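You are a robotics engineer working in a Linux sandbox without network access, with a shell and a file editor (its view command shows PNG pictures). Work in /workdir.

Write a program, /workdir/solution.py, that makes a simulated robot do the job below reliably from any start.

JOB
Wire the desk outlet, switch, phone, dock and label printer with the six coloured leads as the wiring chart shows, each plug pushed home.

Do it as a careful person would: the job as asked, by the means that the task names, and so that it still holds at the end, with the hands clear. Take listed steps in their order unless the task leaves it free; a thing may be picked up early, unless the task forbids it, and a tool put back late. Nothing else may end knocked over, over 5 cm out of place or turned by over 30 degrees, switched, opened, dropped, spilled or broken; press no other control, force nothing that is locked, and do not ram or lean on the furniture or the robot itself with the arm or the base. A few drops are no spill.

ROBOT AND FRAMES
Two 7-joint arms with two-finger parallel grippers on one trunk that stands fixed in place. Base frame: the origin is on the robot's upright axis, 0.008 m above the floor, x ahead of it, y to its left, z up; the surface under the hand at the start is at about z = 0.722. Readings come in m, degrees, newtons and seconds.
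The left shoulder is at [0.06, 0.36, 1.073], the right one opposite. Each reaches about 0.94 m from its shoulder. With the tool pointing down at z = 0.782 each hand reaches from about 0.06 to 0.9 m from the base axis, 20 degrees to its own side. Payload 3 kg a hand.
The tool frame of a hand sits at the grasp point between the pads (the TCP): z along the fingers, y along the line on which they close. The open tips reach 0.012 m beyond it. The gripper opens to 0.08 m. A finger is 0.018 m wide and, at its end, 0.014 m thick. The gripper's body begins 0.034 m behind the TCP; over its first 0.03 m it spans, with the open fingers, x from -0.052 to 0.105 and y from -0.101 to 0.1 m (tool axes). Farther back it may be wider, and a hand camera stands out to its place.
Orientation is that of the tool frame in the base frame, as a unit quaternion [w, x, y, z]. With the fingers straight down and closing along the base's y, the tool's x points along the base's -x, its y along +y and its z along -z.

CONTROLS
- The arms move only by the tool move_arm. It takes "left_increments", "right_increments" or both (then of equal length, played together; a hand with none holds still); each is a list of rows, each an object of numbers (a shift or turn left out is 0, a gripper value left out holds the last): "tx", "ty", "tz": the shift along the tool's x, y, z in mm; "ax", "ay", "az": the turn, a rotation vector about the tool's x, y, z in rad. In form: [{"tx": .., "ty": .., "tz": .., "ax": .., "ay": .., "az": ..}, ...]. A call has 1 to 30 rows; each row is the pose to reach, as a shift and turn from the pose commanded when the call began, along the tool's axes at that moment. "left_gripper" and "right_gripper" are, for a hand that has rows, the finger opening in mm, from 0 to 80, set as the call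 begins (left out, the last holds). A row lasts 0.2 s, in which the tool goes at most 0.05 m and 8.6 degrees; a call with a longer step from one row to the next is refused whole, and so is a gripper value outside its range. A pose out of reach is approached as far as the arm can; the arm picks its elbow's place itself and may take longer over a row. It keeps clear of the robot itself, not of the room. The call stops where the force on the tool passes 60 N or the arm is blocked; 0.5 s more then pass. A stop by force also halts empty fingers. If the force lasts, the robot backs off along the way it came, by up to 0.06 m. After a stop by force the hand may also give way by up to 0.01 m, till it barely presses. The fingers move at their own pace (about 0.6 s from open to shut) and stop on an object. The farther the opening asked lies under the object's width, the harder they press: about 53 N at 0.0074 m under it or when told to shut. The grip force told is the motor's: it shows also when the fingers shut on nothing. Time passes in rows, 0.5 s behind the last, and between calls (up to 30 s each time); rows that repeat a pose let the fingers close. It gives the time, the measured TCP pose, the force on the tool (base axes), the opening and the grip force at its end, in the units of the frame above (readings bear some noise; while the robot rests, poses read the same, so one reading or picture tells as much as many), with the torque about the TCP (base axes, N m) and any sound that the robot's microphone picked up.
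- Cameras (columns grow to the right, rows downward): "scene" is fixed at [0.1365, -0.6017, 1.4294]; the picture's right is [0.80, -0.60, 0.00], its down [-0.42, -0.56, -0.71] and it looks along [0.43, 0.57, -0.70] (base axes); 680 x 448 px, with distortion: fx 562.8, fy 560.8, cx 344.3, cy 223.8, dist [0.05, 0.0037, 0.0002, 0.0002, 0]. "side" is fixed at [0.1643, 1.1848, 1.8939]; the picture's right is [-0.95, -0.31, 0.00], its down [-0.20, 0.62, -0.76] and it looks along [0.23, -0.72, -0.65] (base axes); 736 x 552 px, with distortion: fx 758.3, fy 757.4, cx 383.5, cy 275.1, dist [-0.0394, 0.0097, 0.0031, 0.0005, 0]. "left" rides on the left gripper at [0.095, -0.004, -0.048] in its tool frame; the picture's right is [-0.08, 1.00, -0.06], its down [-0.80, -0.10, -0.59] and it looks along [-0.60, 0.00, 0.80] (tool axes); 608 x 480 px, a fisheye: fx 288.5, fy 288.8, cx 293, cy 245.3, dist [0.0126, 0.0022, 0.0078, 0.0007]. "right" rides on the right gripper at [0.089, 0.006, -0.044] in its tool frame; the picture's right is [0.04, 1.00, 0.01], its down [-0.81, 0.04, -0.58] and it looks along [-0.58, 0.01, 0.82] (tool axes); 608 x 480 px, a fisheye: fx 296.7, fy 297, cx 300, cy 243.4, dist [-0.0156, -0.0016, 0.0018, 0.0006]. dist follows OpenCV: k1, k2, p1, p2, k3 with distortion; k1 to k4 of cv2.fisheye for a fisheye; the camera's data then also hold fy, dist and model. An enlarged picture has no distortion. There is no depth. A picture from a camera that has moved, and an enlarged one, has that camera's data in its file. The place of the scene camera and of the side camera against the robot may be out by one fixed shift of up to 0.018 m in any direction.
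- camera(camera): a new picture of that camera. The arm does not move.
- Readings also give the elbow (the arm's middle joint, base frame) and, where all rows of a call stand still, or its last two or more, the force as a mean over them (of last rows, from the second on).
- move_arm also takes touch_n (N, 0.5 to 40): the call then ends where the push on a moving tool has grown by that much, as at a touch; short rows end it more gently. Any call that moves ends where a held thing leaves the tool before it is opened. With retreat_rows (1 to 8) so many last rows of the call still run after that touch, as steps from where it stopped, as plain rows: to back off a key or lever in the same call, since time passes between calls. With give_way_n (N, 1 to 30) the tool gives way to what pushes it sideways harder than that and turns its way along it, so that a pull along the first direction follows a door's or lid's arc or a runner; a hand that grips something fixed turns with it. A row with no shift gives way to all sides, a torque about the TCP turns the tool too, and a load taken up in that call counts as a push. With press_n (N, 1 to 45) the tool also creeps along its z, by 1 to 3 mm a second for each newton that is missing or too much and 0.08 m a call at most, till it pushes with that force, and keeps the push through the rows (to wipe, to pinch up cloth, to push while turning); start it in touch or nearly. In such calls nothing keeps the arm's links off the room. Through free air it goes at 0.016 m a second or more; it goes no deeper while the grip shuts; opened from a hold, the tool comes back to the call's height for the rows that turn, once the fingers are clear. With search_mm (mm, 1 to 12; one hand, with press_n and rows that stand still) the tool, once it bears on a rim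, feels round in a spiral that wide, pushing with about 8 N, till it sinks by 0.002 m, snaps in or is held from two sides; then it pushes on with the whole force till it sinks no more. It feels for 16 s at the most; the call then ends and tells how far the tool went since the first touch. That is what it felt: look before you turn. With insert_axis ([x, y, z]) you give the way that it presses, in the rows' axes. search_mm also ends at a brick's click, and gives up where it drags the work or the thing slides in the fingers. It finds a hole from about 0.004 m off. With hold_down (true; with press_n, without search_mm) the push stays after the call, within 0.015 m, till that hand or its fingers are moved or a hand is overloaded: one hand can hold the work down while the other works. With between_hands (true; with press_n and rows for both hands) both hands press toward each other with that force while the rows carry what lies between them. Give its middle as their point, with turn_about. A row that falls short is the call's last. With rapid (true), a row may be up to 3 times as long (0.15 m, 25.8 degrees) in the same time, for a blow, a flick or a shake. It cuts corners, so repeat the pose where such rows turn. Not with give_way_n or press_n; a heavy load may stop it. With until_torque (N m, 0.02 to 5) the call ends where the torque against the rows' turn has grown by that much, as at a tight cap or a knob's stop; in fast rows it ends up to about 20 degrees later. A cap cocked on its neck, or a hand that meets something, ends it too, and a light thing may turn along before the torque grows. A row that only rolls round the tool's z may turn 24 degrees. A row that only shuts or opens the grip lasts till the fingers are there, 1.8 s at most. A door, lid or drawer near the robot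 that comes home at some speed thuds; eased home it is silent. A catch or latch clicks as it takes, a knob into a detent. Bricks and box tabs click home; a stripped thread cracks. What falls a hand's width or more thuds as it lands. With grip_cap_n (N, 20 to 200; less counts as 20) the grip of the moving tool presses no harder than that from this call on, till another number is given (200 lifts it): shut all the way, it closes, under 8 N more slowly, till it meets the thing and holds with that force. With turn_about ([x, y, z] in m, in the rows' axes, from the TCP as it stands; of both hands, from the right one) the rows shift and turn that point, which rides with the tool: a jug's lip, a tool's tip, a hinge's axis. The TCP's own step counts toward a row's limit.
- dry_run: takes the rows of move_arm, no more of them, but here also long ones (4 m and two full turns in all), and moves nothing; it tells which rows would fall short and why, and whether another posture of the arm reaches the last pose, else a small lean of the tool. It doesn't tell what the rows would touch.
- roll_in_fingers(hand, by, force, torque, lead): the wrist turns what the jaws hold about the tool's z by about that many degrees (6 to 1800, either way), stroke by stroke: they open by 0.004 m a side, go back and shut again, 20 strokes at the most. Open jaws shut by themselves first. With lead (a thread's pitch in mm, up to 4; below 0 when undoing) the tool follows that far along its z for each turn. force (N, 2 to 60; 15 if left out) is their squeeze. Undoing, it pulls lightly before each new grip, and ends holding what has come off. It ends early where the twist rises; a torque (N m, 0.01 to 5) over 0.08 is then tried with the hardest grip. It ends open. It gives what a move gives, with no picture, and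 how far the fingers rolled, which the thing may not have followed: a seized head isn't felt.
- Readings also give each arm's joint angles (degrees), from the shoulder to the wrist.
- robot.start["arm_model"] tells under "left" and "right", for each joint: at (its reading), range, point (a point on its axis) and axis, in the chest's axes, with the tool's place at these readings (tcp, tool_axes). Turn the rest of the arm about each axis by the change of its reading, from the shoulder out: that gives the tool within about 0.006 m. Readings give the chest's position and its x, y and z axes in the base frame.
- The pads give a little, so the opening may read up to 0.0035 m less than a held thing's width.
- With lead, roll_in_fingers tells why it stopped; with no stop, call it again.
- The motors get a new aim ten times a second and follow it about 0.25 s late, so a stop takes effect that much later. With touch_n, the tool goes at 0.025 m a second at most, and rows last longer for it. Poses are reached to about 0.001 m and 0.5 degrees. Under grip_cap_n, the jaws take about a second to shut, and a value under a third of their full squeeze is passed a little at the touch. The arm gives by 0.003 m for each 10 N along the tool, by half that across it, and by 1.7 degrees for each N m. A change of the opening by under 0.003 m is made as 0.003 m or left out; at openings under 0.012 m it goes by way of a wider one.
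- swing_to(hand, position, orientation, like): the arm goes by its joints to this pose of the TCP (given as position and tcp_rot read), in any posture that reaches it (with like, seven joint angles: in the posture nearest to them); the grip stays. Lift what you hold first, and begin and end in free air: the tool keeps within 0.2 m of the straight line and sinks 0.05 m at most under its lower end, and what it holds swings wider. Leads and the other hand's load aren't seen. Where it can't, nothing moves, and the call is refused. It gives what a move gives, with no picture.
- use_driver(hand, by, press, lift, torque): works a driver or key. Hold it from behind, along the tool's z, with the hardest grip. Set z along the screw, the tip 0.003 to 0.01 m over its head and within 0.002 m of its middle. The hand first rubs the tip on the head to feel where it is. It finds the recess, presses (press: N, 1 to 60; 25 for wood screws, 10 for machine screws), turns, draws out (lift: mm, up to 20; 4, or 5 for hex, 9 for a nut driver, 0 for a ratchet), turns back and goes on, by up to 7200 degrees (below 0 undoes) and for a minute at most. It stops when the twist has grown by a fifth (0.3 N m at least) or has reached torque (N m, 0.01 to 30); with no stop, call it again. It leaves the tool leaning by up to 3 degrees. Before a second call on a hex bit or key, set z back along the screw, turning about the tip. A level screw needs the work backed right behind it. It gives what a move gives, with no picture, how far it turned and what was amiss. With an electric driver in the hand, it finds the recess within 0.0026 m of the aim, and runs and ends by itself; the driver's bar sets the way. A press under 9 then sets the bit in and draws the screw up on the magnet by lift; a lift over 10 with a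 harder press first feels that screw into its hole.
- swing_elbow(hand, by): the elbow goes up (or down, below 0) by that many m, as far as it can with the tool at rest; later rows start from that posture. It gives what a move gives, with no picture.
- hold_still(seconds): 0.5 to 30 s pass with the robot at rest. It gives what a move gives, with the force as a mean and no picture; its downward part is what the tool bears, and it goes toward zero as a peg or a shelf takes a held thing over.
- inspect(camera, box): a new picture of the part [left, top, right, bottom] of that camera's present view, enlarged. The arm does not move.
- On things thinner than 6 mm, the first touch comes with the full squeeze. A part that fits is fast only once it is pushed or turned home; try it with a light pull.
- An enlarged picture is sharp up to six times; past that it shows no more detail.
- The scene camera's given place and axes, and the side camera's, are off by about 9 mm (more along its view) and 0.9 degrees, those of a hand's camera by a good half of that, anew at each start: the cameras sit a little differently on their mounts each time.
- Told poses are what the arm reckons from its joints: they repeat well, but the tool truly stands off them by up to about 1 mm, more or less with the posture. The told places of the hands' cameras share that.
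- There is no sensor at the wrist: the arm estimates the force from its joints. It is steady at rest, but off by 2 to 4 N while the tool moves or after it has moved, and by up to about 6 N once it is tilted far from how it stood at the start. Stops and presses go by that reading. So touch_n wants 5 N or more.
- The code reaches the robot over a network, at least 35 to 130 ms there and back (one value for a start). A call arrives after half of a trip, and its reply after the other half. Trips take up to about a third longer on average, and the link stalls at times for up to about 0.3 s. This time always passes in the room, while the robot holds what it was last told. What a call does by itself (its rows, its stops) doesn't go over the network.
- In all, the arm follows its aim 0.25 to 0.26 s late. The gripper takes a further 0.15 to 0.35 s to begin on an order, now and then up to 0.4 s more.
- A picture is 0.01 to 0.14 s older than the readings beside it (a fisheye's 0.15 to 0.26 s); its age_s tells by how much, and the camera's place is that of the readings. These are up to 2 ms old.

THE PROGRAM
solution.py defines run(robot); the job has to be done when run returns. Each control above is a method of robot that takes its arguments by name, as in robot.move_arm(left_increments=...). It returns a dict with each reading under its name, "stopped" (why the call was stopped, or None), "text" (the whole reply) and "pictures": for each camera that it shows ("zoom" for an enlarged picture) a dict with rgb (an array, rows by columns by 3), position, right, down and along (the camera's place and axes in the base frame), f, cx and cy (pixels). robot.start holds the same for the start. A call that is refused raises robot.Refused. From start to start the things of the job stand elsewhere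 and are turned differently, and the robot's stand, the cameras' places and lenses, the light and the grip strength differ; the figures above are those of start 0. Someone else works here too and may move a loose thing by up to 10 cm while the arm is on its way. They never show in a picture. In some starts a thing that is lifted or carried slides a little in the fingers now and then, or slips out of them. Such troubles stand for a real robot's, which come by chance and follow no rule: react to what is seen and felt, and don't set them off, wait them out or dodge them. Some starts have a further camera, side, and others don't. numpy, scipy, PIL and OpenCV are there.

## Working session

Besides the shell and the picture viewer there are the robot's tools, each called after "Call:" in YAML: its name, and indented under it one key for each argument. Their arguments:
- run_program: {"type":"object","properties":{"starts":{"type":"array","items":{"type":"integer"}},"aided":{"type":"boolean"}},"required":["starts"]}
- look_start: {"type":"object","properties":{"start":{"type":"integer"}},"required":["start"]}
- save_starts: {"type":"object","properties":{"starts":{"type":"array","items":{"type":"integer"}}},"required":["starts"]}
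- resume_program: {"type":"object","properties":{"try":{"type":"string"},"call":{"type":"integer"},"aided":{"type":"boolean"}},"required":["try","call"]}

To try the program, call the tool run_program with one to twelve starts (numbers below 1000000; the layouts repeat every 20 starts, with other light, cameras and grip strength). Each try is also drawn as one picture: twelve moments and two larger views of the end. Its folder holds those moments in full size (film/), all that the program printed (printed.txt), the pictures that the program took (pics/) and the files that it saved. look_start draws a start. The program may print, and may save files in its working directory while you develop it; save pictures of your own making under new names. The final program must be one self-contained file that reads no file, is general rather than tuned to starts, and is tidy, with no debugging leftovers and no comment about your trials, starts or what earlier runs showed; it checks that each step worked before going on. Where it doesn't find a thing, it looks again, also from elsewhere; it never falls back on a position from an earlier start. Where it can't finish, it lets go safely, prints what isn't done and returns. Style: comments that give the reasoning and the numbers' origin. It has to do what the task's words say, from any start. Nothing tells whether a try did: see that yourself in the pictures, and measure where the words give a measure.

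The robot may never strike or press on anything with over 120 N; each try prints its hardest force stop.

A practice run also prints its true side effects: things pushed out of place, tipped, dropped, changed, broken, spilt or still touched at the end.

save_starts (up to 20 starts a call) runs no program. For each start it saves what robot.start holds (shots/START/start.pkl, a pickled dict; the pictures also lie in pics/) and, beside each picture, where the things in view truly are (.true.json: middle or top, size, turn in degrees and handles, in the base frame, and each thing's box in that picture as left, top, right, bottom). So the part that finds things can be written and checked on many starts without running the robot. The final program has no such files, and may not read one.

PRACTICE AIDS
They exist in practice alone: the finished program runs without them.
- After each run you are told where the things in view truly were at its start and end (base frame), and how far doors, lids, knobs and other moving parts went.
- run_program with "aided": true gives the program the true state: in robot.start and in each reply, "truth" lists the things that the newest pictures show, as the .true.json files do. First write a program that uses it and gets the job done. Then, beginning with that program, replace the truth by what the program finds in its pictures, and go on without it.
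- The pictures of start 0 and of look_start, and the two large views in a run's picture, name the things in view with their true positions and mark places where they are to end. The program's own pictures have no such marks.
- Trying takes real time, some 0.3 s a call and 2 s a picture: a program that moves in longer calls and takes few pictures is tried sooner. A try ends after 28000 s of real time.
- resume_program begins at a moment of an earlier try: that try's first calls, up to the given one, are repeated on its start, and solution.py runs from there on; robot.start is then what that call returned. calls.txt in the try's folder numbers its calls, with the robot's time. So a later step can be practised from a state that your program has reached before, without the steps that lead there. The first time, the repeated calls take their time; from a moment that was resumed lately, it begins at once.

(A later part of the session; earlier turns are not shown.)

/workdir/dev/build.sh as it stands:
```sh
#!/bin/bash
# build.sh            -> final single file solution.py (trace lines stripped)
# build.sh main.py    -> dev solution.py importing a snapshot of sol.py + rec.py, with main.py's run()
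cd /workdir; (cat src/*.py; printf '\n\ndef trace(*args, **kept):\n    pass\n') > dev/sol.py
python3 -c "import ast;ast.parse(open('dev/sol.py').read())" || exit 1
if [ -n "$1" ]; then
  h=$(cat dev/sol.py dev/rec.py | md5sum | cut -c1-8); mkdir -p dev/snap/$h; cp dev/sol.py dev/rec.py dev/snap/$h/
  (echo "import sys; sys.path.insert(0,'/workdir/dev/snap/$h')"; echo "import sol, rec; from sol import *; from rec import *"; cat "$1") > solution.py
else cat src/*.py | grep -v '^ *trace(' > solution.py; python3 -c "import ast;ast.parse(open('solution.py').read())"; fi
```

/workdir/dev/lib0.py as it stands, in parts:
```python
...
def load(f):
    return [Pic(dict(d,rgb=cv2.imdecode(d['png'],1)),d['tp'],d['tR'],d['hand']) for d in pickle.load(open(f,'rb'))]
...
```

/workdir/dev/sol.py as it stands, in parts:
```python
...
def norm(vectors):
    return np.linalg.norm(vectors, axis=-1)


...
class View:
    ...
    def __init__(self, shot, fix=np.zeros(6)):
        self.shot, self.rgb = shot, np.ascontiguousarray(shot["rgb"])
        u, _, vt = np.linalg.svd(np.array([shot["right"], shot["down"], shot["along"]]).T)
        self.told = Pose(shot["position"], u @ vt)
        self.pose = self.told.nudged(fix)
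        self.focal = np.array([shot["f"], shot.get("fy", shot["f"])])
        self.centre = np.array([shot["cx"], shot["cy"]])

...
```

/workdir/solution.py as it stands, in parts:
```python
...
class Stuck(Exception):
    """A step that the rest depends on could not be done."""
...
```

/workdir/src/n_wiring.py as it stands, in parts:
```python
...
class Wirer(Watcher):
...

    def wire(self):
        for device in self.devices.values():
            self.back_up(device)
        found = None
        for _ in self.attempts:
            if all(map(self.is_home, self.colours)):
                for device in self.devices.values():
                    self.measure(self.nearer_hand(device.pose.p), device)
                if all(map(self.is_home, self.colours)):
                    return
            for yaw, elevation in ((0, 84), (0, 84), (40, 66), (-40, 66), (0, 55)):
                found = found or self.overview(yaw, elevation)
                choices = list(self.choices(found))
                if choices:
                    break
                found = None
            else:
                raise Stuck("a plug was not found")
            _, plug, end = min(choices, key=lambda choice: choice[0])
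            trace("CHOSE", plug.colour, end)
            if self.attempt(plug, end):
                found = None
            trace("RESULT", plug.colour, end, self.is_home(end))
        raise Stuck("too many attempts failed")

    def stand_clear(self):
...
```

```bash
cd /workdir && grep -h "measure PRINTER" runs/030_start111/log.txt | head -3; python3 - <<'E' 2>&1 | tail -50
import glob,re,numpy as np
rows=[]
for d in sorted(glob.glob('runs/0[123]*_start*')):
    try: t=open(d+'/log.txt').read().splitlines()
    except: continue
    out=[]
    for nm in ('PHONE','PRINTER'):
        L=[[float(x) for x in re.findall(r'-?\d+\.?\d*(?:e-?\d+)?', l.split(nm)[1])][:4] for l in t if 'measure '+nm in l]
        if len(L)>2: out.append((nm,round(float(np.hypot(L[-1][0]-L[0][0],L[-1][1]-L[0][1]))),round(L[0][3]),round(L[-1][3])))
    if len(out)==2: rows.append((int(d.split('start')[1])%20,d[5:],out))
for r in sorted(rows): print(r)
E
```

```text
122|181s measure PRINTER right [0.5 -476.0 0.7] -0.66 0 0.20 [-5.4 0.1 -0.5] #6
132|196s measure PRINTER right [2.3 -476.1 0.7] -0.46 0 0.19 [-6.0 -0.1 0.5] #7
303|626s measure PRINTER right [2.4 -476.1 0.6] -0.41 0 0.20 [-5.4 -0.3 -0.5] #35
(0, '017_start20', [('PHONE', 20, 9, 0), ('PRINTER', 3, 1, -1)])
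(1, '017_start21', [('PHONE', 9, -1, 0), ('PRINTER', 74, -41, 0)])
(2, '017_start22', [('PHONE', 15, -1, 0), ('PRINTER', 30, 8, 0)])
(2, '030_start122', [('PHONE', 15, -1, 0), ('PRINTER', 29, 9, 0)])
(3, '017_start23', [('PHONE', 13, -7, 0), ('PRINTER', 18, 2, 0)])
(3, '021_start43', [('PHONE', 13, -7, 0), ('PRINTER', 19, 2, 0)])
(3, '026_start103', [('PHONE', 13, -7, 0), ('PRINTER', 19, 2, 0)])
(4, '017_start24', [('PHONE', 12, -2, -3), ('PRINTER', 0, 2, 2)])
(4, '021_start44', [('PHONE', 16, -2, 0), ('PRINTER', 46, 2, 0)])
(5, '021_start45', [('PHONE', 18, -10, 0), ('PRINTER', 43, -7, -1)])
(5, '023_start65', [('PHONE', 18, -11, 0), ('PRINTER', 44, -6, 0)])
(5, '026_start105', [('PHONE', 19, -11, 0), ('PRINTER', 44, -6, 0)])
(5, '030_start125', [('PHONE', 18, -11, 0), ('PRINTER', 44, -7, 0)])
(6, '017_start26', [('PHONE', 6, 2, 0), ('PRINTER', 21, -16, 0)])
(7, '021_start47', [('PHONE', 17, -1, 0), ('PRINTER', 9, -5, 0)])
(7, '026_start107', [('PHONE', 6, 0, 1), ('PRINTER', 7, -5, 0)])
(8, '017_start28', [('PHONE', 16, 13, 0), ('PRINTER', 46, 26, 0)])
(9, '021_start49', [('PHONE', 19, 0, 0), ('PRINTER', 32, -19, 0)])
(9, '023_start69', [('PHONE', 2, 0, 0), ('PRINTER', 35, -20, -1)])
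(9, '026_start109', [('PHONE', 7, 0, 3), ('PRINTER', 31, -20, 0)])
(9, '030_start129', [('PHONE', 1, 0, 0), ('PRINTER', 30, -20, 0)])
(10, '021_start50', [('PHONE', 11, -4, 0), ('PRINTER', 28, 5, 0)])
(10, '030_start110', [('PHONE', 11, -4, 0), ('PRINTER', 29, 5, 0)])
(11, '021_start51', [('PHONE', 30, -2, 0), ('PRINTER', 2, 0, 0)])
(11, '030_start111', [('PHONE', 31, -2, 0), ('PRINTER', 2, -1, -1)])
(12, '012_start12', [('PHONE', 24, 6, 0), ('PRINTER', 61, -4, 0)])
(12, '021_start52', [('PHONE', 22, 6, 0), ('PRINTER', 61, -4, 0)])
(12, '023_start72', [('PHONE', 23, 6, 0), ('PRINTER', 60, -4, 0)])
(12, '026_start112', [('PHONE', 23, 6, 0), ('PRINTER', 60, -4, 0)])
(13, '017_start33', [('PHONE', 21, -15, 0), ('PRINTER', 14, 9, 0)])
(14, '012_start14', [('PHONE', 32, 20, 0), ('PRINTER', 12, -8, 0)])
(14, '023_start54', [('PHONE', 30, 20, 0), ('PRINTER', 10, -8, 0)])
(14, '030_start114', [('PHONE', 34, 20, 0), ('PRINTER', 15, -7, 0)])
(15, '017_start35', [('PHONE', 24, 8, 0), ('PRINTER', 24, 22, 0)])
(16, '023_start56', [('PHONE', 45, 1, 0), ('PRINTER', 2, 2, 0)])
(16, '030_start116', [('PHONE', 45, 0, 0), ('PRINTER', 3, 2, -1)])
(17, '012_start17', [('PHONE', 29, -12, 0), ('PRINTER', 27, -2, 0)])
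(17, '023_start57', [('PHONE', 25, -12, 0), ('PRINTER', 27, -2, 0)])
(17, '026_start117', [('PHONE', 25, -12, 0), ('PRINTER', 27, -2, 0)])
(18, '012_start18', [('PHONE', 3, 1, 0), ('PRINTER', 25, 4, 0)])
(18, '023_start58', [('PHONE', 3, 1, 0), ('PRINTER', 25, 4, 0)])
(18, '026_start118', [('PHONE', 7, 1, 0), ('PRINTER', 24, 4, 0)])
(18, '030_start138', [('PHONE', 2, 1, 0), ('PRINTER', 25, 4, 0)])
(19, '012_start19', [('PHONE', 19, 5, 0), ('PRINTER', 59, -27, 0)])
(19, '023_start59', [('PHONE', 19, 4, 0), ('PRINTER', 59, -27, 0)])
(19, '026_start119', [('PHONE', 19, 4, 0), ('PRINTER', 58, -27, 0)])
```

```bash
cd /workdir && for r in 017_start21 026_start112 026_start119 017_start28 021_start44; do echo $r; grep -h "measure PRINTER" runs/$r/log.txt | sed -n '1p;$p'; done; grep -n "MODELS = " -A22 src/b_devices.py; grep -n "RAIL\b" -B2 -A6 src/b_devices.py | head -50; ls runs/030_start111; cat runs/026_start112/*.txt 2>/dev/null | grep -i "side" | head
```

```text
017_start21
91|138s measure PRINTER right [-41.7 -426.3 0.3] -41.33 0 0.19 [-5.4 0.2 -0.4] #3
721|2559s measure PRINTER right [2.5 -486.1 0.3] -0.10 0 0.85 [-0.6 -0.0 -0.5] #125
026_start112
92|208s measure PRINTER right [-54.9 -446.5 1.5] -4.33 0 0.20 [-5.8 -0.3 0.4] #3
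693|1945s measure PRINTER right [5.0 -452.4 1.8] -0.45 0 0.84 [-0.4 -0.1 -0.5] #102
026_start119
94|217s measure PRINTER right [-41.2 -429.9 1.2] -27.13 0 0.19 [-5.4 -0.2 -0.1] #3
799|2234s measure PRINTER right [2.6 -467.9 0.9] -0.28 0 0.87 [-0.4 -0.1 -0.5] #120
017_start28
89|145s measure PRINTER right [-13.5 -488.1 1.4] 26.06 0 0.22 [-5.6 -0.2 0.2] #3
873|2884s measure PRINTER right [4.9 -446.3 -0.1] -0.41 0 0.88 [-0.3 -0.4 -0.9] #156
021_start44
90|126s measure PRINTER right [-43.9 -481.3 0.3] 2.25 0 0.26 [-5.7 0.3 0.5] #3
749|1790s measure PRINTER right [2.4 -483.1 0.7] -0.30 0 0.81 [-0.4 -0.4 -0.9] #124
9:MODELS = {
10-    "OUTLET": Model(94, 75, 63.0, -1, False, 155, 42, (("DATA", "net"), ("POWER", "power"))),
11-    "SWITCH": Model(130, 84, 55.4, 1, False, 0, 42, (("POWER", "power"), ("UPLINK", "net"), ("PHONE", "net"))),
12-    "PHONE": Model(140, 104, 58.0, 1, True, -180, 44, (("NET", "net"), ("AUDIO", "audio"), ("PC", "net"))),
13-    "DOCK": Model(122, 74, 55.4, 1, False, -335, 40, (("NET", "net"), ("AUDIO", "audio"), ("USB", "usb"))),
14-    "PRINTER": Model(84, 104, 80.4, -1, True, -465, 0, (("USB", "usb"),)),
15-}
16-SOCKET_HEIGHT = 28.6
17-# Bounds (x, x, y, y, z, z) of the phone's handset, the printer's lid and the other devices' screw tabs.
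18-EXTRAS = {"PHONE": (62, 106, -82, 82, 0, 92), "PRINTER": (40, 104, -36, 36, 0, 101)}
19-SCREW_TAB = (-20, 0, -10, 10, 0, 3)
20-# The rail runs this far behind the fronts of the screwed-down devices.
21-RAIL = 107.0
22-MOUTHS = {"net": (12.5, 8.9), "usb": (12.8, 5.3), "power": (6.3, 6.3), "audio": (4.3, 4.3)}
23-# Width and height of the printed words. The names of the ports stand 10.1 mm behind the top's
24-# front edge and again, a little smaller, 17.3 mm over their sockets; titles stand 26.4 mm behind it.
25-TITLES = {"OUTLET": (63.8, 11.2), "SWITCH": (65.5, 12.2), "PHONE": (58.7, 12.1), "DOCK": (48.8, 12.1),
26-          "PRINTER": (57.2, 9.2)}
27-ON_TOP = {"DATA": (30.4, 8.2), "POWER": (32.0, 6.4), "UPLINK": (32.3, 6.45), "PHONE": (32.4, 6.95),
28-          "NET": (23.3, 8.4), "AUDIO": (32.6, 7.55), "PC": (15.1, 8.5), "USB": (23.6, 8.45)}
29-ON_FRONT = {**ON_TOP, "DATA": (28.8, 7.85), "NET": (22.0, 8.0), "PC": (14.3, 8.1), "USB": (22.3, 8.0)}
30-
31-
19-SCREW_TAB = (-20, 0, -10, 10, 0, 3)
20-# The rail runs this far behind the fronts of the screwed-down devices.
21:RAIL = 107.0
22-MOUTHS = {"net": (12.5, 8.9), "usb": (12.8, 5.3), "power": (6.3, 6.3), "audio": (4.3, 4.3)}
23-# Width and height of the printed words. The names of the ports stand 10.1 mm behind the top's
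24-# front edge and again, a little smaller, 17.3 mm over their sockets; titles stand 26.4 mm behind it.
25-TITLES = {"OUTLET": (63.8, 11.2), "SWITCH": (65.5, 12.2), "PHONE": (58.7, 12.1), "DOCK": (48.8, 12.1),
26-          "PRINTER": (57.2, 9.2)}
27-ON_TOP = {"DATA": (30.4, 8.2), "POWER": (32.0, 6.4), "UPLINK": (32.3, 6.45), "PHONE": (32.4, 6.95),
calls.txt
film
film.png
keep
log.txt
moves.txt
pics
printed.txt
solution.py
178 left 3 {'press_n': 20, 'search_mm': 4} [0.6752, 0.1302, 0.772] [-2.3, -0.6, 0.9] 0.011 40.3 [13.5, 44.7, 7.4, 99.0, -7.2, 38.5, 27.0] ['the left tool went since the first touch: [0.0049, 0.0015, 0.0031]', 'stopped in row 3 (left hand): it sank and bears again, or is held from two sides; the commanded pose is now the measured one']
224 left 3 {'press_n': 20, 'search_mm': 4} [0.6729, 0.2234, 0.7693] [1.8, -0.9, -1.4] 0.011 40.1 [11.2, 40.9, 1.4, 106.7, -2.4, 33.9, 18.0] ['the left tool went since the first touch: [0.0048, 0.0002, 0.0011]', 'stopped in row 3 (left hand): it sank and bears again, or is held from two sides; the commanded pose is now the measured one']
463 right 3 {'press_n': 20, 'search_mm': 4} [0.6961, -0.2453, 0.7736] [-0.8, 0.2, -1.6] 0.0101 40.3 [-9.6, 42.7, 17.9, 110.4, -37.5, 19.1, 34.2] ['the right tool went since the first touch: [0.0052, -0.0001, 0.0012]', 'stopped in row 3 (right hand): it sank and bears again, or is held from two sides; the commanded pose is now the measured one']
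515 right 3 {'press_n': 20, 'search_mm': 4} [0.6937, -0.1059, 0.7721] [-2.5, -0.6, 0.8] 0.0102 40.0 [0.5, 49.4, 23.3, 97.2, -35.9, 34.3, 42.0] ['the right tool went since the first touch: [0.0055, 0.0002, 0.0008]', 'stopped in row 3 (right hand): it sank and bears again, or is held from two sides; the commanded pose is now the measured one']
```

```bash
cd /workdir && python3 - <<'E' 2>&1 | tail
p='src/n_wiring.py'
s=open(p).read()
old='''        raise Stuck("too many attempts failed")
'''
assert s.count(old)==1
s=s.replace(old,'')
old='''    def wire(self):
'''
s=s.replace(old,old+'''        """Go on till a last look at all devices finds every plug home, or the attempts are used up."""
''')
open(p,'w').write(s)
E
dev/build.sh && cp solution.py dev/final_031.py && grep -c trace solution.py; grep -n "trace" solution.py; tail -62 solution.py | head -30
```

```text
1
1345:        """A lead's plugs in the order in which its loop, traced half way from each, runs anticlockwise."""
        # Fingers nudge aside what is up to 2 mm in their way. A worse place may clear as other leads go;
        # if it doesn't, ever bolder grasps take turns with drawing the plug out by its cord.
        if grasp and (end in self.gaps or grasp.crowding < (2, 3.5, 1, 5.5, -1)[troubles % 5]):
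            self.plug_in(hand, plug, end, grasp, covered)
        elif abs(pose.R[2, 1]) > pose.R[2, 2] and troubles % 2 == 0:
            self.roll_flat(hand, pose)
        elif troubles and end not in self.gaps:
            self.draw_out(hand, plug, end, plugs, cords)
        else:
            return False
        return True

    def wire(self):
        """Go on till a last look at all devices finds every plug home, or the attempts are used up."""
        for device in self.devices.values():
            self.back_up(device)
        found = None
        for _ in self.attempts:
            if all(map(self.is_home, self.colours)):
                for device in self.devices.values():
                    self.measure(self.nearer_hand(device.pose.p), device)
                if all(map(self.is_home, self.colours)):
                    return
            for yaw, elevation in ((0, 84), (0, 84), (40, 66), (-40, 66), (0, 55)):
                found = found or self.overview(yaw, elevation)
                choices = list(self.choices(found))
                if choices:
                    break
                found = None
            else:
```

Call:
run_program:
  starts: [200,201,203,205,207,212,213,219]
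  aided: false

```text
start 200: the program ran to its end; ended at 5227 s after 2303 calls; force stops 1, the hardest at 60 N; side effects: none; picture: runs/031_start200/film.png
truly, at the start (base frame, m): yellow lead middle [0.456, 0.127, 0.725]; yellow plug middle [0.544, 0.186, 0.729], turned -74.0 degrees; yellow plug middle [0.575, 0.141, 0.729], turned -71.0 degrees; black lead middle [0.367, 0.244, 0.72]; black plug middle [0.446, 0.298, 0.728], turned -81.0 degrees; black plug middle [0.49, 0.255, 0.728], turned -77.0 degrees; blue lead middle [0.459, -0.116, 0.725]; blue plug middle [0.563, -0.064, 0.729], turned -79.0 degrees; blue plug middle [0.574, -0.157, 0.729], turned -96.0 degrees; green lead middle [0.463, 0.036, 0.725]; green plug middle [0.572, 0.023, 0.727], turned -128.0 degrees; green plug middle [0.561, -0.016, 0.727], turned -99.0 degrees; red lead middle [0.335, -0.259, 0.726]; red plug middle [0.452, -0.224, 0.729], turned -95.0 degrees; red plug middle [0.429, -0.344, 0.729], turned -113.0 degrees; white lead middle [0.421, -0.236, 0.725]
truly, at the end (base frame, m): yellow lead middle [0.552, 0.179, 0.736]; yellow plug middle [0.668, 0.249, 0.751], turned -100.0 degrees; yellow plug middle [0.638, 0.075, 0.751], turned -100.0 degrees; black lead middle [0.546, 0.179, 0.737]; black plug middle [0.659, 0.207, 0.751], turned -100.0 degrees; black plug middle [0.643, 0.118, 0.751], turned -100.0 degrees; blue lead middle [0.546, -0.023, 0.741]; blue plug middle [0.63, 0.032, 0.751], turned -97.0 degrees; blue plug middle [0.583, -0.023, 0.733], turned 35.0 degrees; green lead middle [0.497, -0.145, 0.74]; green plug middle [0.614, -0.079, 0.751], turned -100.0 degrees; green plug middle [0.581, -0.255, 0.751], turned -100.0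 degrees; red lead middle [0.499, -0.135, 0.735]; red plug middle [0.605, -0.123, 0.751], turned -100.0 degrees; red plug middle [0.588, -0.215, 0.751], turned -98.0 degrees; white lead middle [0.5, -0.283, 0.743]
Not plugged home: PHONE NET

start 201: the program ran to its end; ended at 1940 s after 880 calls; force stops 0; side effects: none; picture: runs/031_start201/film.png
truly, at the start (base frame, m): yellow lead middle [0.351, 0.159, 0.732]; yellow plug middle [0.461, 0.193, 0.734], turned -82.0 degrees; yellow plug middle [0.459, 0.129, 0.734], turned -91.0 degrees; black lead middle [0.288, 0.29, 0.73]; black plug middle [0.321, 0.409, 0.733], turned -50.0 degrees; black plug middle [0.426, 0.287, 0.733], turned -69.0 degrees; blue lead middle [0.417, 0.079, 0.733]; blue plug middle [0.523, 0.052, 0.734], turned -128.0 degrees; blue plug middle [0.508, 0.016, 0.734], turned -107.0 degrees; green lead middle [0.411, 0.128, 0.73]; green plug middle [0.515, 0.177, 0.733], turned -80.0 degrees; green plug middle [0.525, 0.118, 0.733], turned -80.0 degrees; red lead middle [0.388, -0.221, 0.73]; red plug middle [0.449, -0.183, 0.734], turned -92.0 degrees; red plug middle [0.532, -0.221, 0.734], turned -77.0 degrees; white lead middle [0.447, -0.011, 0.73]
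truly, at the end (base frame, m): yellow lead middle [0.431, 0.312, 0.745]; yellow plug middle [0.512, 0.42, 0.757], turned -76.0 degrees; yellow plug middle [0.551, 0.248, 0.757], turned -77.0 degrees; black lead middle [0.425, 0.312, 0.742]; black plug middle [0.519, 0.378, 0.757], turned -78.0 degrees; black plug middle [0.539, 0.29, 0.757], turned -78.0 degrees; blue lead middle [0.468, 0.133, 0.741]; blue plug middle [0.56, 0.206, 0.757], turned -77.0 degrees; blue plug middle [0.586, 0.101, 0.757], turned -77.0 degrees; green lead middle [0.508, -0.04, 0.745]; green plug middle [0.596, 0.058, 0.757], turned -77.0 degrees; green plug middle [0.623, -0.079, 0.756], turned -77.0 degrees; red lead middle [0.503, -0.018, 0.742]; red plug middle [0.605, 0.014, 0.757], turned -78.0 degrees; red plug middle [0.614, -0.039, 0.757], turned -77.0 degrees; white lead middle [0.541, -0.163, 0.744]
All twelve plugs are home.

start 203: the program ran to its end; ended at 2914 s after 1324 calls; force stops 0; side effects: none; picture: runs/031_start203/film.png
truly, at the start (base frame, m): yellow lead middle [0.478, 0.061, 0.726]; yellow plug middle [0.575, 0.103, 0.729], turned -95.0 degrees; yellow plug middle [0.598, 0.034, 0.729], turned -86.0 degrees; black lead middle [0.602, 0.203, 0.725]; black plug middle [0.725, 0.204, 0.728], turned -88.0 degrees; black plug middle [0.688, 0.163, 0.728], turned -90.0 degrees; blue lead middle [0.49, -0.133, 0.727]; blue plug middle [0.573, -0.144, 0.729], turned -131.0 degrees; blue plug middle [0.608, -0.176, 0.729], turned -105.0 degrees; green lead middle [0.485, -0.074, 0.726]; green plug middle [0.582, -0.053, 0.728], turned -98.0 degrees; green plug middle [0.604, -0.077, 0.728], turned -80.0 degrees; red lead middle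 [0.482, -0.396, 0.726]; red plug middle [0.549, -0.5, 0.729], turned -160.0 degrees; red plug middle [0.506, -0.488, 0.729], turned -148.0 degrees; white lead middle [0.455, -0.288, 0.726]
truly, at the end (base frame, m): yellow lead middle [0.622, 0.117, 0.739]; yellow plug middle [0.738, 0.183, 0.751], turned -101.0 degrees; yellow plug middle [0.705, 0.01, 0.751], turned -101.0 degrees; black lead middle [0.617, 0.12, 0.739]; black plug middle [0.728, 0.142, 0.751], turned -101.0 degrees; black plug middle [0.711, 0.051, 0.751], turned -101.0 degrees; blue lead middle [0.611, -0.099, 0.743]; blue plug middle [0.696, -0.032, 0.751], turned -99.0 degrees; blue plug middle [0.683, -0.124, 0.751], turned -100.0 degrees; green lead middle [0.609, -0.177, 0.743]; green plug middle [0.675, -0.167, 0.751], turned -101.0 degrees; green plug middle [0.641, -0.319, 0.751], turned -103.0 degrees; red lead middle [0.554, -0.22, 0.741]; red plug middle [0.666, -0.21, 0.751], turned -101.0 degrees; red plug middle [0.648, -0.28, 0.751], turned -102.0 degrees; white lead middle [0.532, -0.347, 0.74]
All twelve plugs are home.

start 205: the program ran to its end; ended at 1545 s after 737 calls; force stops 2, the hardest at 60 N; side effects: none; picture: runs/031_start205/film.png
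truly, at the start (base frame, m): yellow lead middle [0.366, 0.309, 0.727]; yellow plug middle [0.478, 0.333, 0.731], turned -101.0 degrees; yellow plug middle [0.469, 0.294, 0.731], turned -75.0 degrees; black lead middle [0.313, 0.383, 0.727]; black plug middle [0.38, 0.455, 0.73], turned -48.0 degrees; black plug middle [0.425, 0.426, 0.73], turned -59.0 degrees; blue lead middle [0.417, 0.052, 0.727]; blue plug middle [0.505, 0.124, 0.731], turned -66.0 degrees; blue plug middle [0.529, 0.069, 0.731], turned -66.0 degrees; green lead middle [0.44, 0.158, 0.727]; green plug middle [0.477, 0.25, 0.729], turned -39.0 degrees; green plug middle [0.57, 0.2, 0.729], turned -64.0 degrees; red lead middle [0.344, -0.066, 0.724]; red plug middle [0.437, -0.095, 0.731], turned -140.0 degrees; red plug middle [0.43, -0.157, 0.731], turned -127.0 degrees; white lead middle [0.429, 0.004, 0.729]
truly, at the end (base frame, m): yellow lead middle [0.453, 0.365, 0.738]; yellow plug middle [0.538, 0.473, 0.754], turned -80.0 degrees; yellow plug middle [0.569, 0.299, 0.754], turned -80.0 degrees; black lead middle [0.446, 0.373, 0.74]; black plug middle [0.543, 0.429, 0.755], turned -80.0 degrees; black plug middle [0.56, 0.341, 0.754], turned -80.0 degrees; blue lead middle [0.481, 0.185, 0.739]; blue plug middle [0.577, 0.255, 0.754], turned -79.0 degrees; blue plug middle [0.596, 0.157, 0.754], turned -80.0 degrees; green lead middle [0.528, -0.002, 0.74]; green plug middle [0.605, 0.112, 0.754], turned -79.0 degrees; green plug middle [0.63, -0.031, 0.754], turned -79.0 degrees; red lead middle [0.511, 0.018, 0.739]; red plug middle [0.613, 0.067, 0.754], turned -80.0 degrees; red plug middle [0.622, 0.01, 0.754], turned -80.0 degrees; white lead middle [0.541, -0.132, 0.739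]
All twelve plugs are home.

start 207: the program ran to its end; ended at 1364 s after 672 calls; force stops 0; side effects: none; picture: runs/031_start207/film.png
truly, at the start (base frame, m): yellow lead middle [0.613, 0.125, 0.724]; yellow plug middle [0.745, 0.161, 0.728], turned -85.0 degrees; yellow plug middle [0.687, 0.045, 0.728], turned -92.0 degrees; black lead middle [0.629, 0.269, 0.724]; black plug middle [0.748, 0.274, 0.727], turned -100.0 degrees; black plug middle [0.716, 0.202, 0.727], turned -111.0 degrees; blue lead middle [0.548, -0.165, 0.724]; blue plug middle [0.607, -0.106, 0.728], turned -84.0 degrees; blue plug middle [0.683, -0.147, 0.728], turned -76.0 degrees; green lead middle [0.498, -0.064, 0.724]; green plug middle [0.597, -0.012, 0.726], turned -62.0 degrees; green plug middle [0.614, -0.085, 0.726], turned -92.0 degrees; red lead middle [0.52, -0.419, 0.724]; red plug middle [0.593, -0.362, 0.728], turned -74.0 degrees; red plug middle [0.655, -0.434, 0.728], turned -90.0 degrees; white lead middle [0.563, -0.248, 0.724]
truly, at the end (base frame, m): yellow lead middle [0.66, 0.176, 0.736]; yellow plug middle [0.771, 0.248, 0.75], turned -97.0 degrees; yellow plug middle [0.751, 0.074, 0.75], turned -97.0 degrees; black lead middle [0.654, 0.177, 0.735]; black plug middle [0.764, 0.208, 0.749], turned -99.0 degrees; black plug middle [0.754, 0.116, 0.749], turned -97.0 degrees; blue lead middle [0.636, 0.005, 0.737]; blue plug middle [0.746, 0.032, 0.75], turned -96.0 degrees; blue plug middle [0.741, -0.043, 0.75], turned -97.0 degrees; green lead middle [0.624, -0.176, 0.735]; green plug middle [0.736, -0.087, 0.75], turned -97.0 degrees; green plug middle [0.712, -0.259, 0.749], turned -97.0 degrees; red lead middle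 [0.627, -0.195, 0.738]; red plug middle [0.731, -0.13, 0.75], turned -96.0 degrees; red plug middle [0.716, -0.219, 0.75], turned -97.0 degrees; white lead middle [0.607, -0.302, 0.737]
All twelve plugs are home.

start 212: the program ran to its end; ended at 1539 s after 721 calls; force stops 1, the hardest at 60 N; side effects: none; picture: runs/031_start212/film.png
truly, at the start (base frame, m): yellow lead middle [0.432, 0.015, 0.737]; yellow plug middle [0.538, 0.09, 0.741], turned -63.0 degrees; yellow plug middle [0.518, 0.023, 0.741], turned -36.0 degrees; black lead middle [0.501, 0.219, 0.739]; black plug middle [0.62, 0.228, 0.741], turned -110.0 degrees; black plug middle [0.566, 0.229, 0.74], turned -32.0 degrees; blue lead middle [0.541, -0.129, 0.737]; blue plug middle [0.636, -0.069, 0.741], turned -70.0 degrees; blue plug middle [0.636, -0.091, 0.741], turned -56.0 degrees; green lead middle [0.524, -0.06, 0.737]; green plug middle [0.605, 0.02, 0.739], turned -60.0 degrees; green plug middle [0.634, -0.032, 0.739], turned -60.0 degrees; red lead middle [0.5, -0.347, 0.737]; red plug middle [0.61, -0.327, 0.741], turned -89.0 degrees; red plug middle [0.607, -0.366, 0.741], turned -88.0 degrees; white lead middle [0.521, -0.232, 0.737]
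truly, at the end (base frame, m): yellow lead middle [0.582, 0.176, 0.75]; yellow plug middle [0.679, 0.264, 0.762], turned -87.0 degrees; yellow plug middle [0.688, 0.089, 0.762], turned -87.0 degrees; black lead middle [0.576, 0.171, 0.748]; black plug middle [0.679, 0.224, 0.762], turned -87.0 degrees; black plug middle [0.684, 0.13, 0.762], turned -87.0 degrees; blue lead middle [0.589, -0.015, 0.748]; blue plug middle [0.69, 0.049, 0.762], turned -87.0 degrees; blue plug middle [0.701, -0.06, 0.762], turned -87.0 degrees; green lead middle [0.599, -0.18, 0.749]; green plug middle [0.703, -0.103, 0.762], turned -87.0 degrees; green plug middle [0.705, -0.245, 0.762], turned -87.0 degrees; red lead middle [0.597, -0.185, 0.748]; red plug middle [0.705, -0.146, 0.762], turned -87.0 degrees; red plug middle [0.702, -0.206, 0.762], turned -87.0 degrees; white lead middle [0.604, -0.335, 0.748]
All twelve plugs are home.

start 213: the program ran to its end; ended at 1423 s after 680 calls; force stops 0; side effects: none; picture: runs/031_start213/film.png
truly, at the start (base frame, m): yellow lead middle [0.441, 0.067, 0.73]; yellow plug middle [0.53, 0.145, 0.733], turned -77.0 degrees; yellow plug middle [0.561, 0.053, 0.733], turned -73.0 degrees; black lead middle [0.342, 0.244, 0.727]; black plug middle [0.44, 0.258, 0.732], turned -109.0 degrees; black plug middle [0.456, 0.214, 0.732], turned -88.0 degrees; blue lead middle [0.435, -0.167, 0.729]; blue plug middle [0.519, -0.125, 0.733], turned -98.0 degrees; blue plug middle [0.563, -0.189, 0.733], turned -87.0 degrees; green lead middle [0.451, 0.035, 0.728]; green plug middle [0.539, -0.025, 0.731], turned -149.0 degrees; green plug middle [0.518, -0.058, 0.731], turned -124.0 degrees; red lead middle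 [0.359, -0.314, 0.728]; red plug middle [0.456, -0.272, 0.733], turned -83.0 degrees; red plug middle [0.468, -0.377, 0.733], turned -131.0 degrees; white lead middle [0.45, -0.303, 0.73]
truly, at the end (base frame, m): yellow lead middle [0.513, 0.159, 0.74]; yellow plug middle [0.616, 0.248, 0.755], turned -90.0 degrees; yellow plug middle [0.615, 0.072, 0.755], turned -91.0 degrees; black lead middle [0.507, 0.159, 0.741]; black plug middle [0.614, 0.205, 0.755], turned -90.0 degrees; black plug middle [0.613, 0.115, 0.755], turned -91.0 degrees; blue lead middle [0.506, -0.005, 0.74]; blue plug middle [0.614, 0.028, 0.755], turned -91.0 degrees; blue plug middle [0.615, -0.045, 0.755], turned -91.0 degrees; green lead middle [0.511, -0.171, 0.738]; green plug middle [0.615, -0.091, 0.755], turned -90.0 degrees; green plug middle [0.612, -0.263, 0.755], turned -91.0 degrees; red lead middle [0.505, -0.183, 0.741]; red plug middle [0.614, -0.136, 0.755], turned -90.0 degrees; red plug middle [0.612, -0.222, 0.755], turned -91.0 degrees; white lead middle [0.524, -0.295, 0.746]
All twelve plugs are home.

start 219: the program ran to its end; ended at 1934 s after 881 calls; force stops 0; side effects: none; picture: runs/031_start219/film.png
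truly, at the start (base frame, m): yellow lead middle [0.496, 0.259, 0.727]; yellow plug middle [0.607, 0.275, 0.729], turned -98.0 degrees; yellow plug middle [0.6, 0.249, 0.729], turned -86.0 degrees; black lead middle [0.45, 0.26, 0.726]; black plug middle [0.51, 0.364, 0.728], turned -69.0 degrees; black plug middle [0.574, 0.221, 0.728], turned -49.0 degrees; blue lead middle [0.579, 0.041, 0.726]; blue plug middle [0.689, 0.096, 0.729], turned -87.0 degrees; blue plug middle [0.686, 0.011, 0.729], turned -76.0 degrees; green lead middle [0.512, 0.095, 0.725]; green plug middle [0.603, 0.18, 0.728], turned -71.0 degrees; green plug middle [0.629, 0.022, 0.728], turned -113.0 degrees; red lead middle [0.492, -0.142, 0.724]; red plug middle [0.6, -0.102, 0.729], turned -82.0 degrees; red plug middle [0.596, -0.195, 0.729], turned -124.0 degrees; white lead middle [0.58, -0.118, 0.726]
truly, at the end (base frame, m): yellow lead middle [0.568, 0.314, 0.736]; yellow plug middle [0.647, 0.423, 0.751], turned -77.0 degrees; yellow plug middle [0.687, 0.252, 0.751], turned -78.0 degrees; black lead middle [0.561, 0.326, 0.739]; black plug middle [0.655, 0.382, 0.751], turned -77.0 degrees; black plug middle [0.676, 0.293, 0.752], turned -77.0 degrees; blue lead middle [0.612, 0.125, 0.738]; blue plug middle [0.697, 0.21, 0.751], turned -77.0 degrees; blue plug middle [0.716, 0.138, 0.752], turned -76.0 degrees; green lead middle [0.644, 0.006, 0.736]; green plug middle [0.726, 0.095, 0.751], turned -77.0 degrees; green plug middle [0.763, -0.074, 0.751], turned -78.0 degrees; red lead middle [0.64, -0.017, 0.737]; red plug middle [0.736, 0.051, 0.751], turned -77.0 degrees; red plug middle [0.753, -0.035, 0.751], turned -77.0 degrees; white lead middle [0.683, -0.161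, 0.736]
All twelve plugs are home.
```

View /workdir/runs/031_start200/film.png

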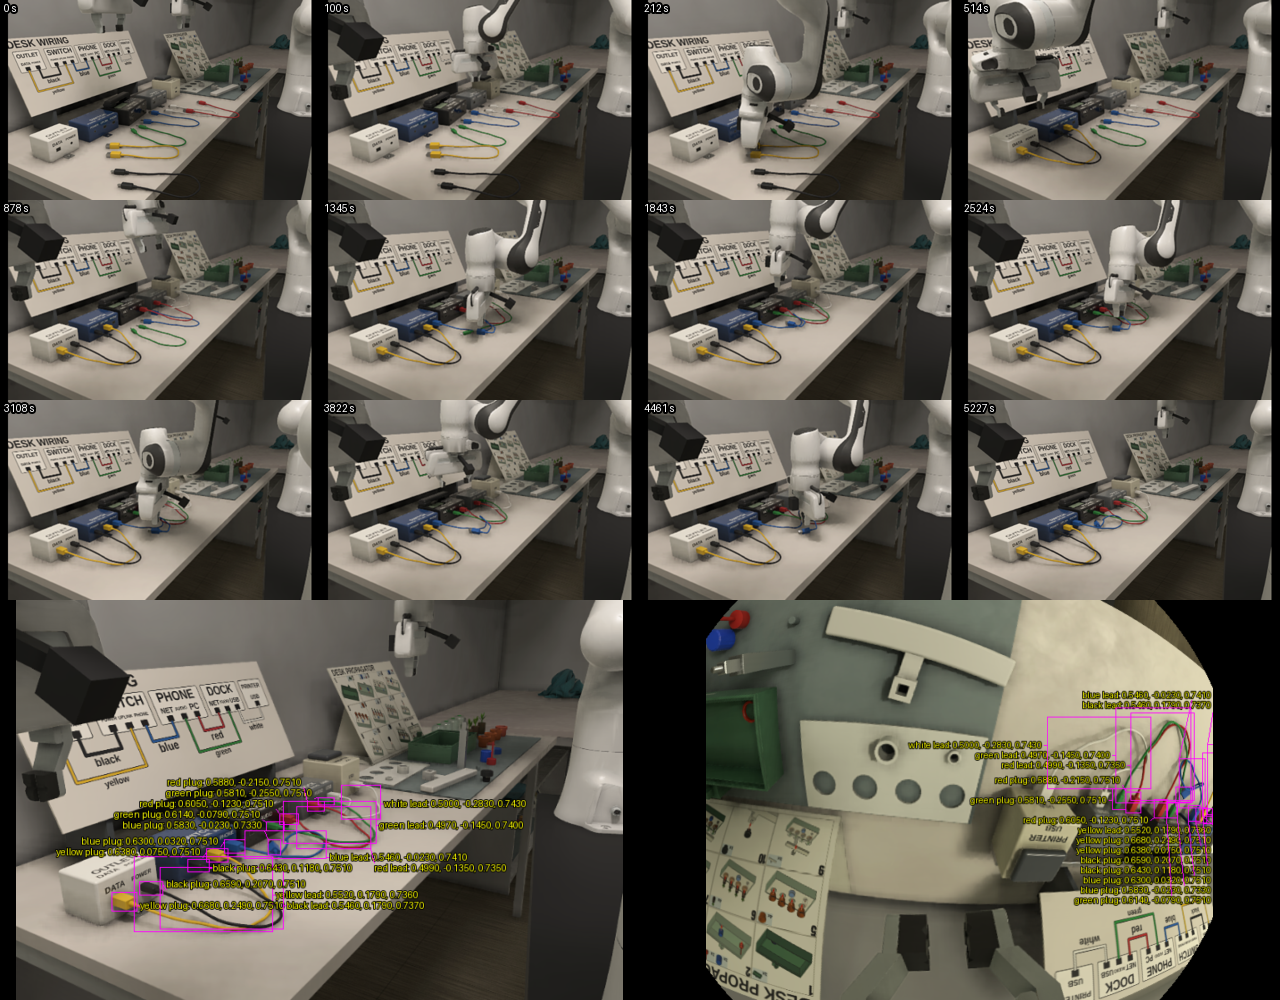

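```bash
cd /workdir; ls runs/031_start200 runs/031_start200/film; ls runs/031_start200/pics | wc -l; head -5 runs/031_start200/calls.txt; cat dev/zs.py; cat src/g_grasp.py
```

```text
runs/031_start200:
calls.txt
film
film.png
pics
printed.txt
solution.py

runs/031_start200/film:
00_0s.png
01_100s.png
02_212s.png
03_514s.png
04_878s.png
05_1345s.png
06_1843s.png
07_2524s.png
08_3108s.png
09_3822s.png
10_4461s.png
11_5227s.png
1448
1 1.1 s hold_still
2 1.2 s camera
3 1.3 s camera
4 1.6 s camera
5 1.7 s inspect
import sys,glob,cv2,numpy as np,os
run,lo,hi,cols,size=sys.argv[1],*map(int,sys.argv[2:6]); stride=int(sys.argv[6]) if len(sys.argv)>6 else 1
fs=sorted((int(os.path.basename(f).split('_')[0]),f) for f in glob.glob(f'/workdir/runs/{run}/pics/*.png'))
ims=[]
for n,f in [x for x in fs if lo<=x[0]<=hi][::stride]:
    im=cv2.resize(cv2.imread(f),(size,size),interpolation=cv2.INTER_AREA)[::-1,::-1].copy()
    im=np.clip(im*(210/max(np.percentile(im,98),1)),0,255).astype(np.uint8)
    cv2.putText(im,str(n),(2,12),0,0.45,(0,255,255),1); ims.append(im)
while len(ims)%cols: ims.append(0*ims[0])
cv2.imwrite('/workdir/v/a.png',np.vstack([np.hstack(ims[i:i+cols]) for i in range(0,len(ims),cols)]))


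# ------------------------------------------------------------------ choosing a grasp

class Boxes:
    """A set of boxes, each given by a frame and its (x, x, y, y, z, z) bounds in mm."""

    def __init__(self, framed_bounds):
        frames, bounds = zip(*framed_bounds)
        bounds = np.reshape(bounds, (-1, 3, 2)) * MM
        self.middles = np.array([frame(middle) for frame, middle in zip(frames, bounds.mean(2))])
        self.axes, self.halves = np.array([frame.R.T for frame in frames]), np.ptp(bounds, axis=2) / 2

    def gap_to(self, other):
        """The least gap between one of these and one of those, by separating axes; below 0 they overlap."""
        mine, theirs = np.broadcast_arrays(self.axes[:, None], other.axes[None])
        crossed = np.cross(mine[:, :, :, None], theirs[:, :, None]).reshape(*mine.shape[:2], 9, 3)
        lines = np.concatenate([mine, theirs, unit(crossed + 1e-6)], 2)
        apart = abs(np.einsum("ijkc,ijc->ijk", lines, self.middles[:, None] - other.middles))
        apart -= (abs(lines @ mine.swapaxes(2, 3)) * self.halves[:, None, None]).sum(3)
        apart -= (abs(lines @ theirs.swapaxes(2, 3)) * other.halves[:, None]).sum(3)
        return apart.max(2).min()

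    def depth_of(self, points):
        """How deep each point lies in the boxes; below 0 outside."""
        local = np.einsum("iac,nic->nia", self.axes, points[:, None] - self.middles)
        return (self.halves - abs(local)).min(2).max(1)


FINGER_WIDTH, FINGER_THICKNESS, NEARLY_SHUT = 18 * MM, 16.5 * MM, 4 * MM
# Tool frame, mm, with 2 mm to spare: the gripper's body, the box on its far side, the camera, the wrist.
HAND_PARTS = ((-26, 26, -103, 103, -100, -32), (-54, -26, -32, 32, -85, -36), (76, 108, -24, 24, -85, -36),
              (-52, 52, -52, 52, -250, -90))


def hand_boxes(pose, opening):
    """The hand at a pose; the fingers' tips have bevelled corners, and their roots are thicker."""
    pad = opening / 2 / MM
    fingers = [(-width, width, side * pad, side * (pad + thick), -34, end)
               for width, thick, end in ((6.5, 14, 12.5), (9.5, 15, 10), (11, 24, -10)) for side in (-1, 1)]
    return Boxes((pose, bounds) for bounds in (*HAND_PARTS, *fingers))


def intrusion(pose, opening, clutter):
    """How far, in mm, clutter reaches into the way of fingers that come down and shut."""
    x, y, z = pose.local(clutter).T
    depth = np.minimum.reduce([FINGER_WIDTH / 2 + MM - abs(x), opening / 2 + FINGER_THICKNESS - abs(y),
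                               (TIPS - z) / 2])
    # The mean of the deepest dozen, so that a few stray points don't count.
    return np.sort(np.r_[depth[depth > 0], np.zeros(12)])[-12:].mean() / MM


def ways_in(pose, opening, top, clutter):
    """(cost, crowding, entry pose or None) of the ways to a grasp of a thing whose top is this high.

    Besides going straight down, the fingers can come down shut beside a cord that hangs over the
    thing, stop 3 mm over that, and brush the cord aside as they move across and open."""
    crowding = intrusion(pose, opening, clutter)
    yield 1.5 * crowding, crowding, None
    underneath = intrusion(pose, opening, clutter[clutter[:, 2] < top + 3 * MM])
    for aside in (0, -10, 10, -20, 20) if underneath < crowding - 1.5 else ():
        entry = Pose([*pose([0, aside * MM, 0])[:2], top + 3 * MM + TIPS], pose.R)
        crowding = max(underneath, intrusion(entry, NEARLY_SHUT, clutter))
        yield 1.5 * crowding + 2.5 + abs(aside) / 10, crowding, entry


Grasp = namedtuple("Grasp", "cost crowding entry pose opening width")


def upright(plug, scale):
    """The plug's pose with the roll nearest to level that its socket takes, and its width and height so."""
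    shape = SHAPES[LEADS[plug.colour]]
    rolls = (0, 90, 180, 270) if shape.nose_width == shape.nose_height else (0, 180)
    roll = max(rolls, key=lambda angle: (plug.pose.R @ turn("x", angle))[2, 2])
    return plug.pose @ Pose(R=turn("x", roll)), *np.roll(shape[:2], roll // 90) * scale * MM


def cheapest(hand, options, width, solids, clutter):
    """Of (cost, tool pose, opening, thing's top), cheapest first, the best that the hand reaches and has room for."""
    def has_room(pose, opening):
        return all(hand_boxes(pose @ Pose([0, 0, -up]), opening).gap_to(solids) > 0.7 * MM for up in (0, 0.02))

    best = None
    for cost, tool, opening, top in options:
        if best and cost >= best.cost:
            break
        for more, crowding, entry in ways_in(tool, opening, top, clutter):
            if ((not best or cost + more < best.cost) and hand.reaches(tool) and has_room(tool, opening)
                    and (not entry or has_room(entry, NEARLY_SHUT))):
                best = Grasp(cost + more, crowding, entry, tool, opening, width)
    return best


def plan_grasp(hand, plug, scale, seat, solids, clutter, by_boot=False):
    """The best grasp of a plug with which the hand is clear both here and with the plug in its seat.

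    Shutting fingers turn a plug into line with them, so they may stand somewhat askew to it.
    Fingers that hold the boot bear on the body's back, so that it can't slip when pushed."""
    pose, width, height = upright(plug, scale)
    yaw, pitch, lying = Rotation.from_matrix(pose.R).as_euler("ZYX", degrees=True)
    holds, backs = [], (-1, 3, 6, 10)
    if by_boot:
        width, backs = (CORD + 1) * MM, [(BODY * scale + FINGER_WIDTH / MM) / 2 + 1.5]
    for lean, back, short in itertools.product((-10, 0, 8, 15, 22, 30), backs, (1.3, 3, 4.7, 6.5)):
        # The finger tips end `short` of the plug's underside.
        grip = Pose([-back * MM, 0, TIPS + (short + abs(lean) / 15) * MM - height / 2], tool_axes(0, lean))
        if hand_boxes(seat @ grip, width + 8 * MM).gap_to(solids) > MM and hand.reaches(seat @ grip):
            cost = abs(lean - 8) / 20 + (back - 4) ** 2 / 40 + 8 * (short * MM / height) ** 2
            holds.append((cost + max(hand.stretch(seat @ grip) - 0.65, 0) * 40, grip))
    # The desk lets the hand roll by 20 degrees; the pads right a plug short of its diagonal, at 41 more.
    rolls = np.clip(lying, -20, 20) * np.array([0, 0.5, 0.75, 1])
    stances = [(abs(askew) / 8 + abs(roll - lying) / 10 + abs(roll) / 40 + 0.5 * (roll != 0) + (6 - room) / 6,
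                Pose(pose.p, turn("z", yaw + askew) @ turn("y", pitch) @ turn("x", roll)),
                width + (2 * room + abs(askew) / 3.5 + abs(roll - lying) / 6) * MM)
               for askew, roll, room in itertools.product((0, -8, 8, -15, 15), rolls, (6, 4.5, 3.5))
               if abs(roll - lying) < 33]
    pairs = sorted(itertools.product(holds, stances), key=lambda pair: pair[0][0] + pair[1][0])
    top = plug.pose(plug_parts(plug.colour, scale)[0])[:, 2].max()
    options = ((cost + more, stance @ grip, opening, top) for (cost, grip), (more, stance, opening) in pairs)
    return cheapest(hand, options, width, solids, clutter)


def plan_pinch(hand, cord, floor, solids, clutter):
    """The best grasp of a cord, given as poses from its plug on: the nearer the plug the better."""
    # Carved from three views, the cord itself comes out about twice as high as wide.
    axis = np.concatenate([spot(np.outer([-6, -3, 0, 3], [MM, 0, 0])) for spot in cord])
    own = cKDTree(axis * [1, 1, 0.5]).query(clutter * [1, 1, 0.5])[0] < 5.5 * MM
    options = [(index / 8 + abs(askew) / 25 + about / 180 + (14 - opening) / 10,
                Pose([*spot.p[:2], max(spot.p[2] - 6 * MM, floor + MM) + TIPS],
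                     tool_axes(spot.yaw + 180 + about + askew)),
                (opening + abs(askew) / 3) * MM, spot.p[2] + CORD / 2 * MM)
               for index, spot in enumerate(cord)
               for askew, about, opening in itertools.product((0, -20, 20, -40, 40), (0, 180), (14, 10))]
    return cheapest(hand, sorted(options, key=lambda option: option[0]), (CORD + 1) * MM, solids, clutter[~own])


def as_gripped(tool, pose):
    """A plug's pose in the tool's frame once the pads have turned it into line and centred it."""
    held = tool.inverse() @ pose
    ahead, between = unit(held.ahead * [1, 0, 1]), held.local([0, 0, 0])[0]
    # The soft pads let it stay rolled by up to 7 degrees.
    left = unit(np.cross(np.clip(held.R[:, 2], [-1, -0.12, -1], [1, 0.12, 1]), ahead))
    pivot = (held.p + between * held.ahead) * [1, 0, 1]
    return Pose(pivot - between * ahead, np.c_[ahead, left, np.cross(ahead, left)])


def fit_held(view, tool, colour, scale, held):
    """The score and the pose, in the tool's frame, of the plug between the fingers.

    One view from behind tells a shift along the plug, or a tilt, less well than the grasp itself
    did. So these are believed only where they fit clearly better, as after a slip."""
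    snug = fit_plug([view], colour, scale, tool @ held, (0.3, 1, 1, 5, 0.5, 0.3), bands=(1.0, 0.6, 0.35, 0.25))
    slipped = max((fit_plug([view], colour, scale, tool @ held @ Pose([shift * MM, 0, 0]), (3, 1.5, 3, 6, 8, 0.3),
                            bands=(1.6, 1.0, 0.6, 0.35, 0.25)) for shift in (-5, 0, 5)), key=lambda fit: fit[0])
    trace("fits", *(a for fit in (snug, slipped) for a in (fit[0], (tool @ held).twist_to(fit[1]) * np.repeat([1000, 57.3], 3))))
    score, pose = slipped if slipped[0] > snug[0] + 0.12 else snug
    held, shape = tool.inverse() @ pose, SHAPES[LEADS[colour]]
    if shape.nose_width == shape.nose_height:
        # A round nose goes in at any roll, so the hand may stay level.
        held = held @ Pose(R=turn("x", np.degrees(np.arctan2(held.R[1, 2], held.R[1, 1]))))
    return score, held
```

```bash
cd /workdir && cat > dev/near.py <<'E'
"""near.py RUN x y z lo hi cols size [stride] : zooms whose centre ray passes near a point; steep ones only with 'top'"""
import sys,glob,json,cv2,numpy as np,os
run=sys.argv[1]; P=np.array(list(map(float,sys.argv[2:5]))); lo,hi,cols,size=map(int,sys.argv[5:9]); mode=sys.argv[9] if len(sys.argv)>9 else 'top'
out=[]
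for f in sorted(glob.glob(f'/workdir/runs/{run}/pics/*zoom*.json'),key=lambda f:int(os.path.basename(f).split('_')[0])):
    n=int(os.path.basename(f).split('_')[0])
    if not lo<=n<=hi: continue
    j=json.load(open(f)); R=np.array([j['right'],j['down'],j['along']]).T
    ray=R@np.array([(304-j['cx'])/j['f'],(304-j['cy'])/j['f'],1]); ray/=np.linalg.norm(ray)
    p=np.array(j['position']); hit=p+ray*(P[2]-p[2])/ray[2]; d=np.linalg.norm(hit-p)
    el=np.degrees(np.arcsin(-ray[2]))
    if np.linalg.norm(hit-P)>0.13: continue
    if mode=='top' and not(el>70 and 0.2<d<0.27): continue
    if mode=='close' and not d<0.18: continue
    out.append((n,f))
print(len(out),[n for n,_ in out])
ims=[]
for n,f in out[:cols*8]:
    im=cv2.resize(cv2.imread(f[:-4]+'png'),(size,size),interpolation=cv2.INTER_AREA)[::-1,::-1].copy()
    im=np.clip(im*(210/max(np.percentile(im,98),1)),0,255).astype(np.uint8)
    cv2.putText(im,str(n),(2,12),0,0.45,(0,0,255),1); ims.append(im)
while len(ims)%cols: ims.append(0*ims[0])
cv2.imwrite('/workdir/v/a.png',np.vstack([np.hstack(ims[i:i+cols]) for i in range(0,len(ims),cols)]))
E
ls runs/031_start200/pics | head -5; python3 dev/near.py 031_start200 0.55 -0.04 0.729 0 3000 8 190 top 2>&1 | tail
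```

```text
000_left.json
000_left.png
000_right.json
000_right.png
000_scene.json
70 [496, 537, 589, 633, 659, 669, 699, 724, 769, 794, 818, 847, 871, 899, 928, 953, 978, 1003, 1028, 1052, 1077, 1102, 1130, 1154, 1179, 1206, 1228, 1253, 1282, 1310, 1337, 1365, 1388, 1417, 1440, 1464, 1488, 1516, 1545, 1569, 1593, 1618, 1642, 1670, 1699, 1723, 1751, 1776, 1803, 1831, 1860, 1888, 1918, 1947, 1972, 1996, 2019, 2046, 2071, 2100, 2126, 2149, 2174, 2197, 2226, 2249, 2275, 2303, 2356, 2380]
```

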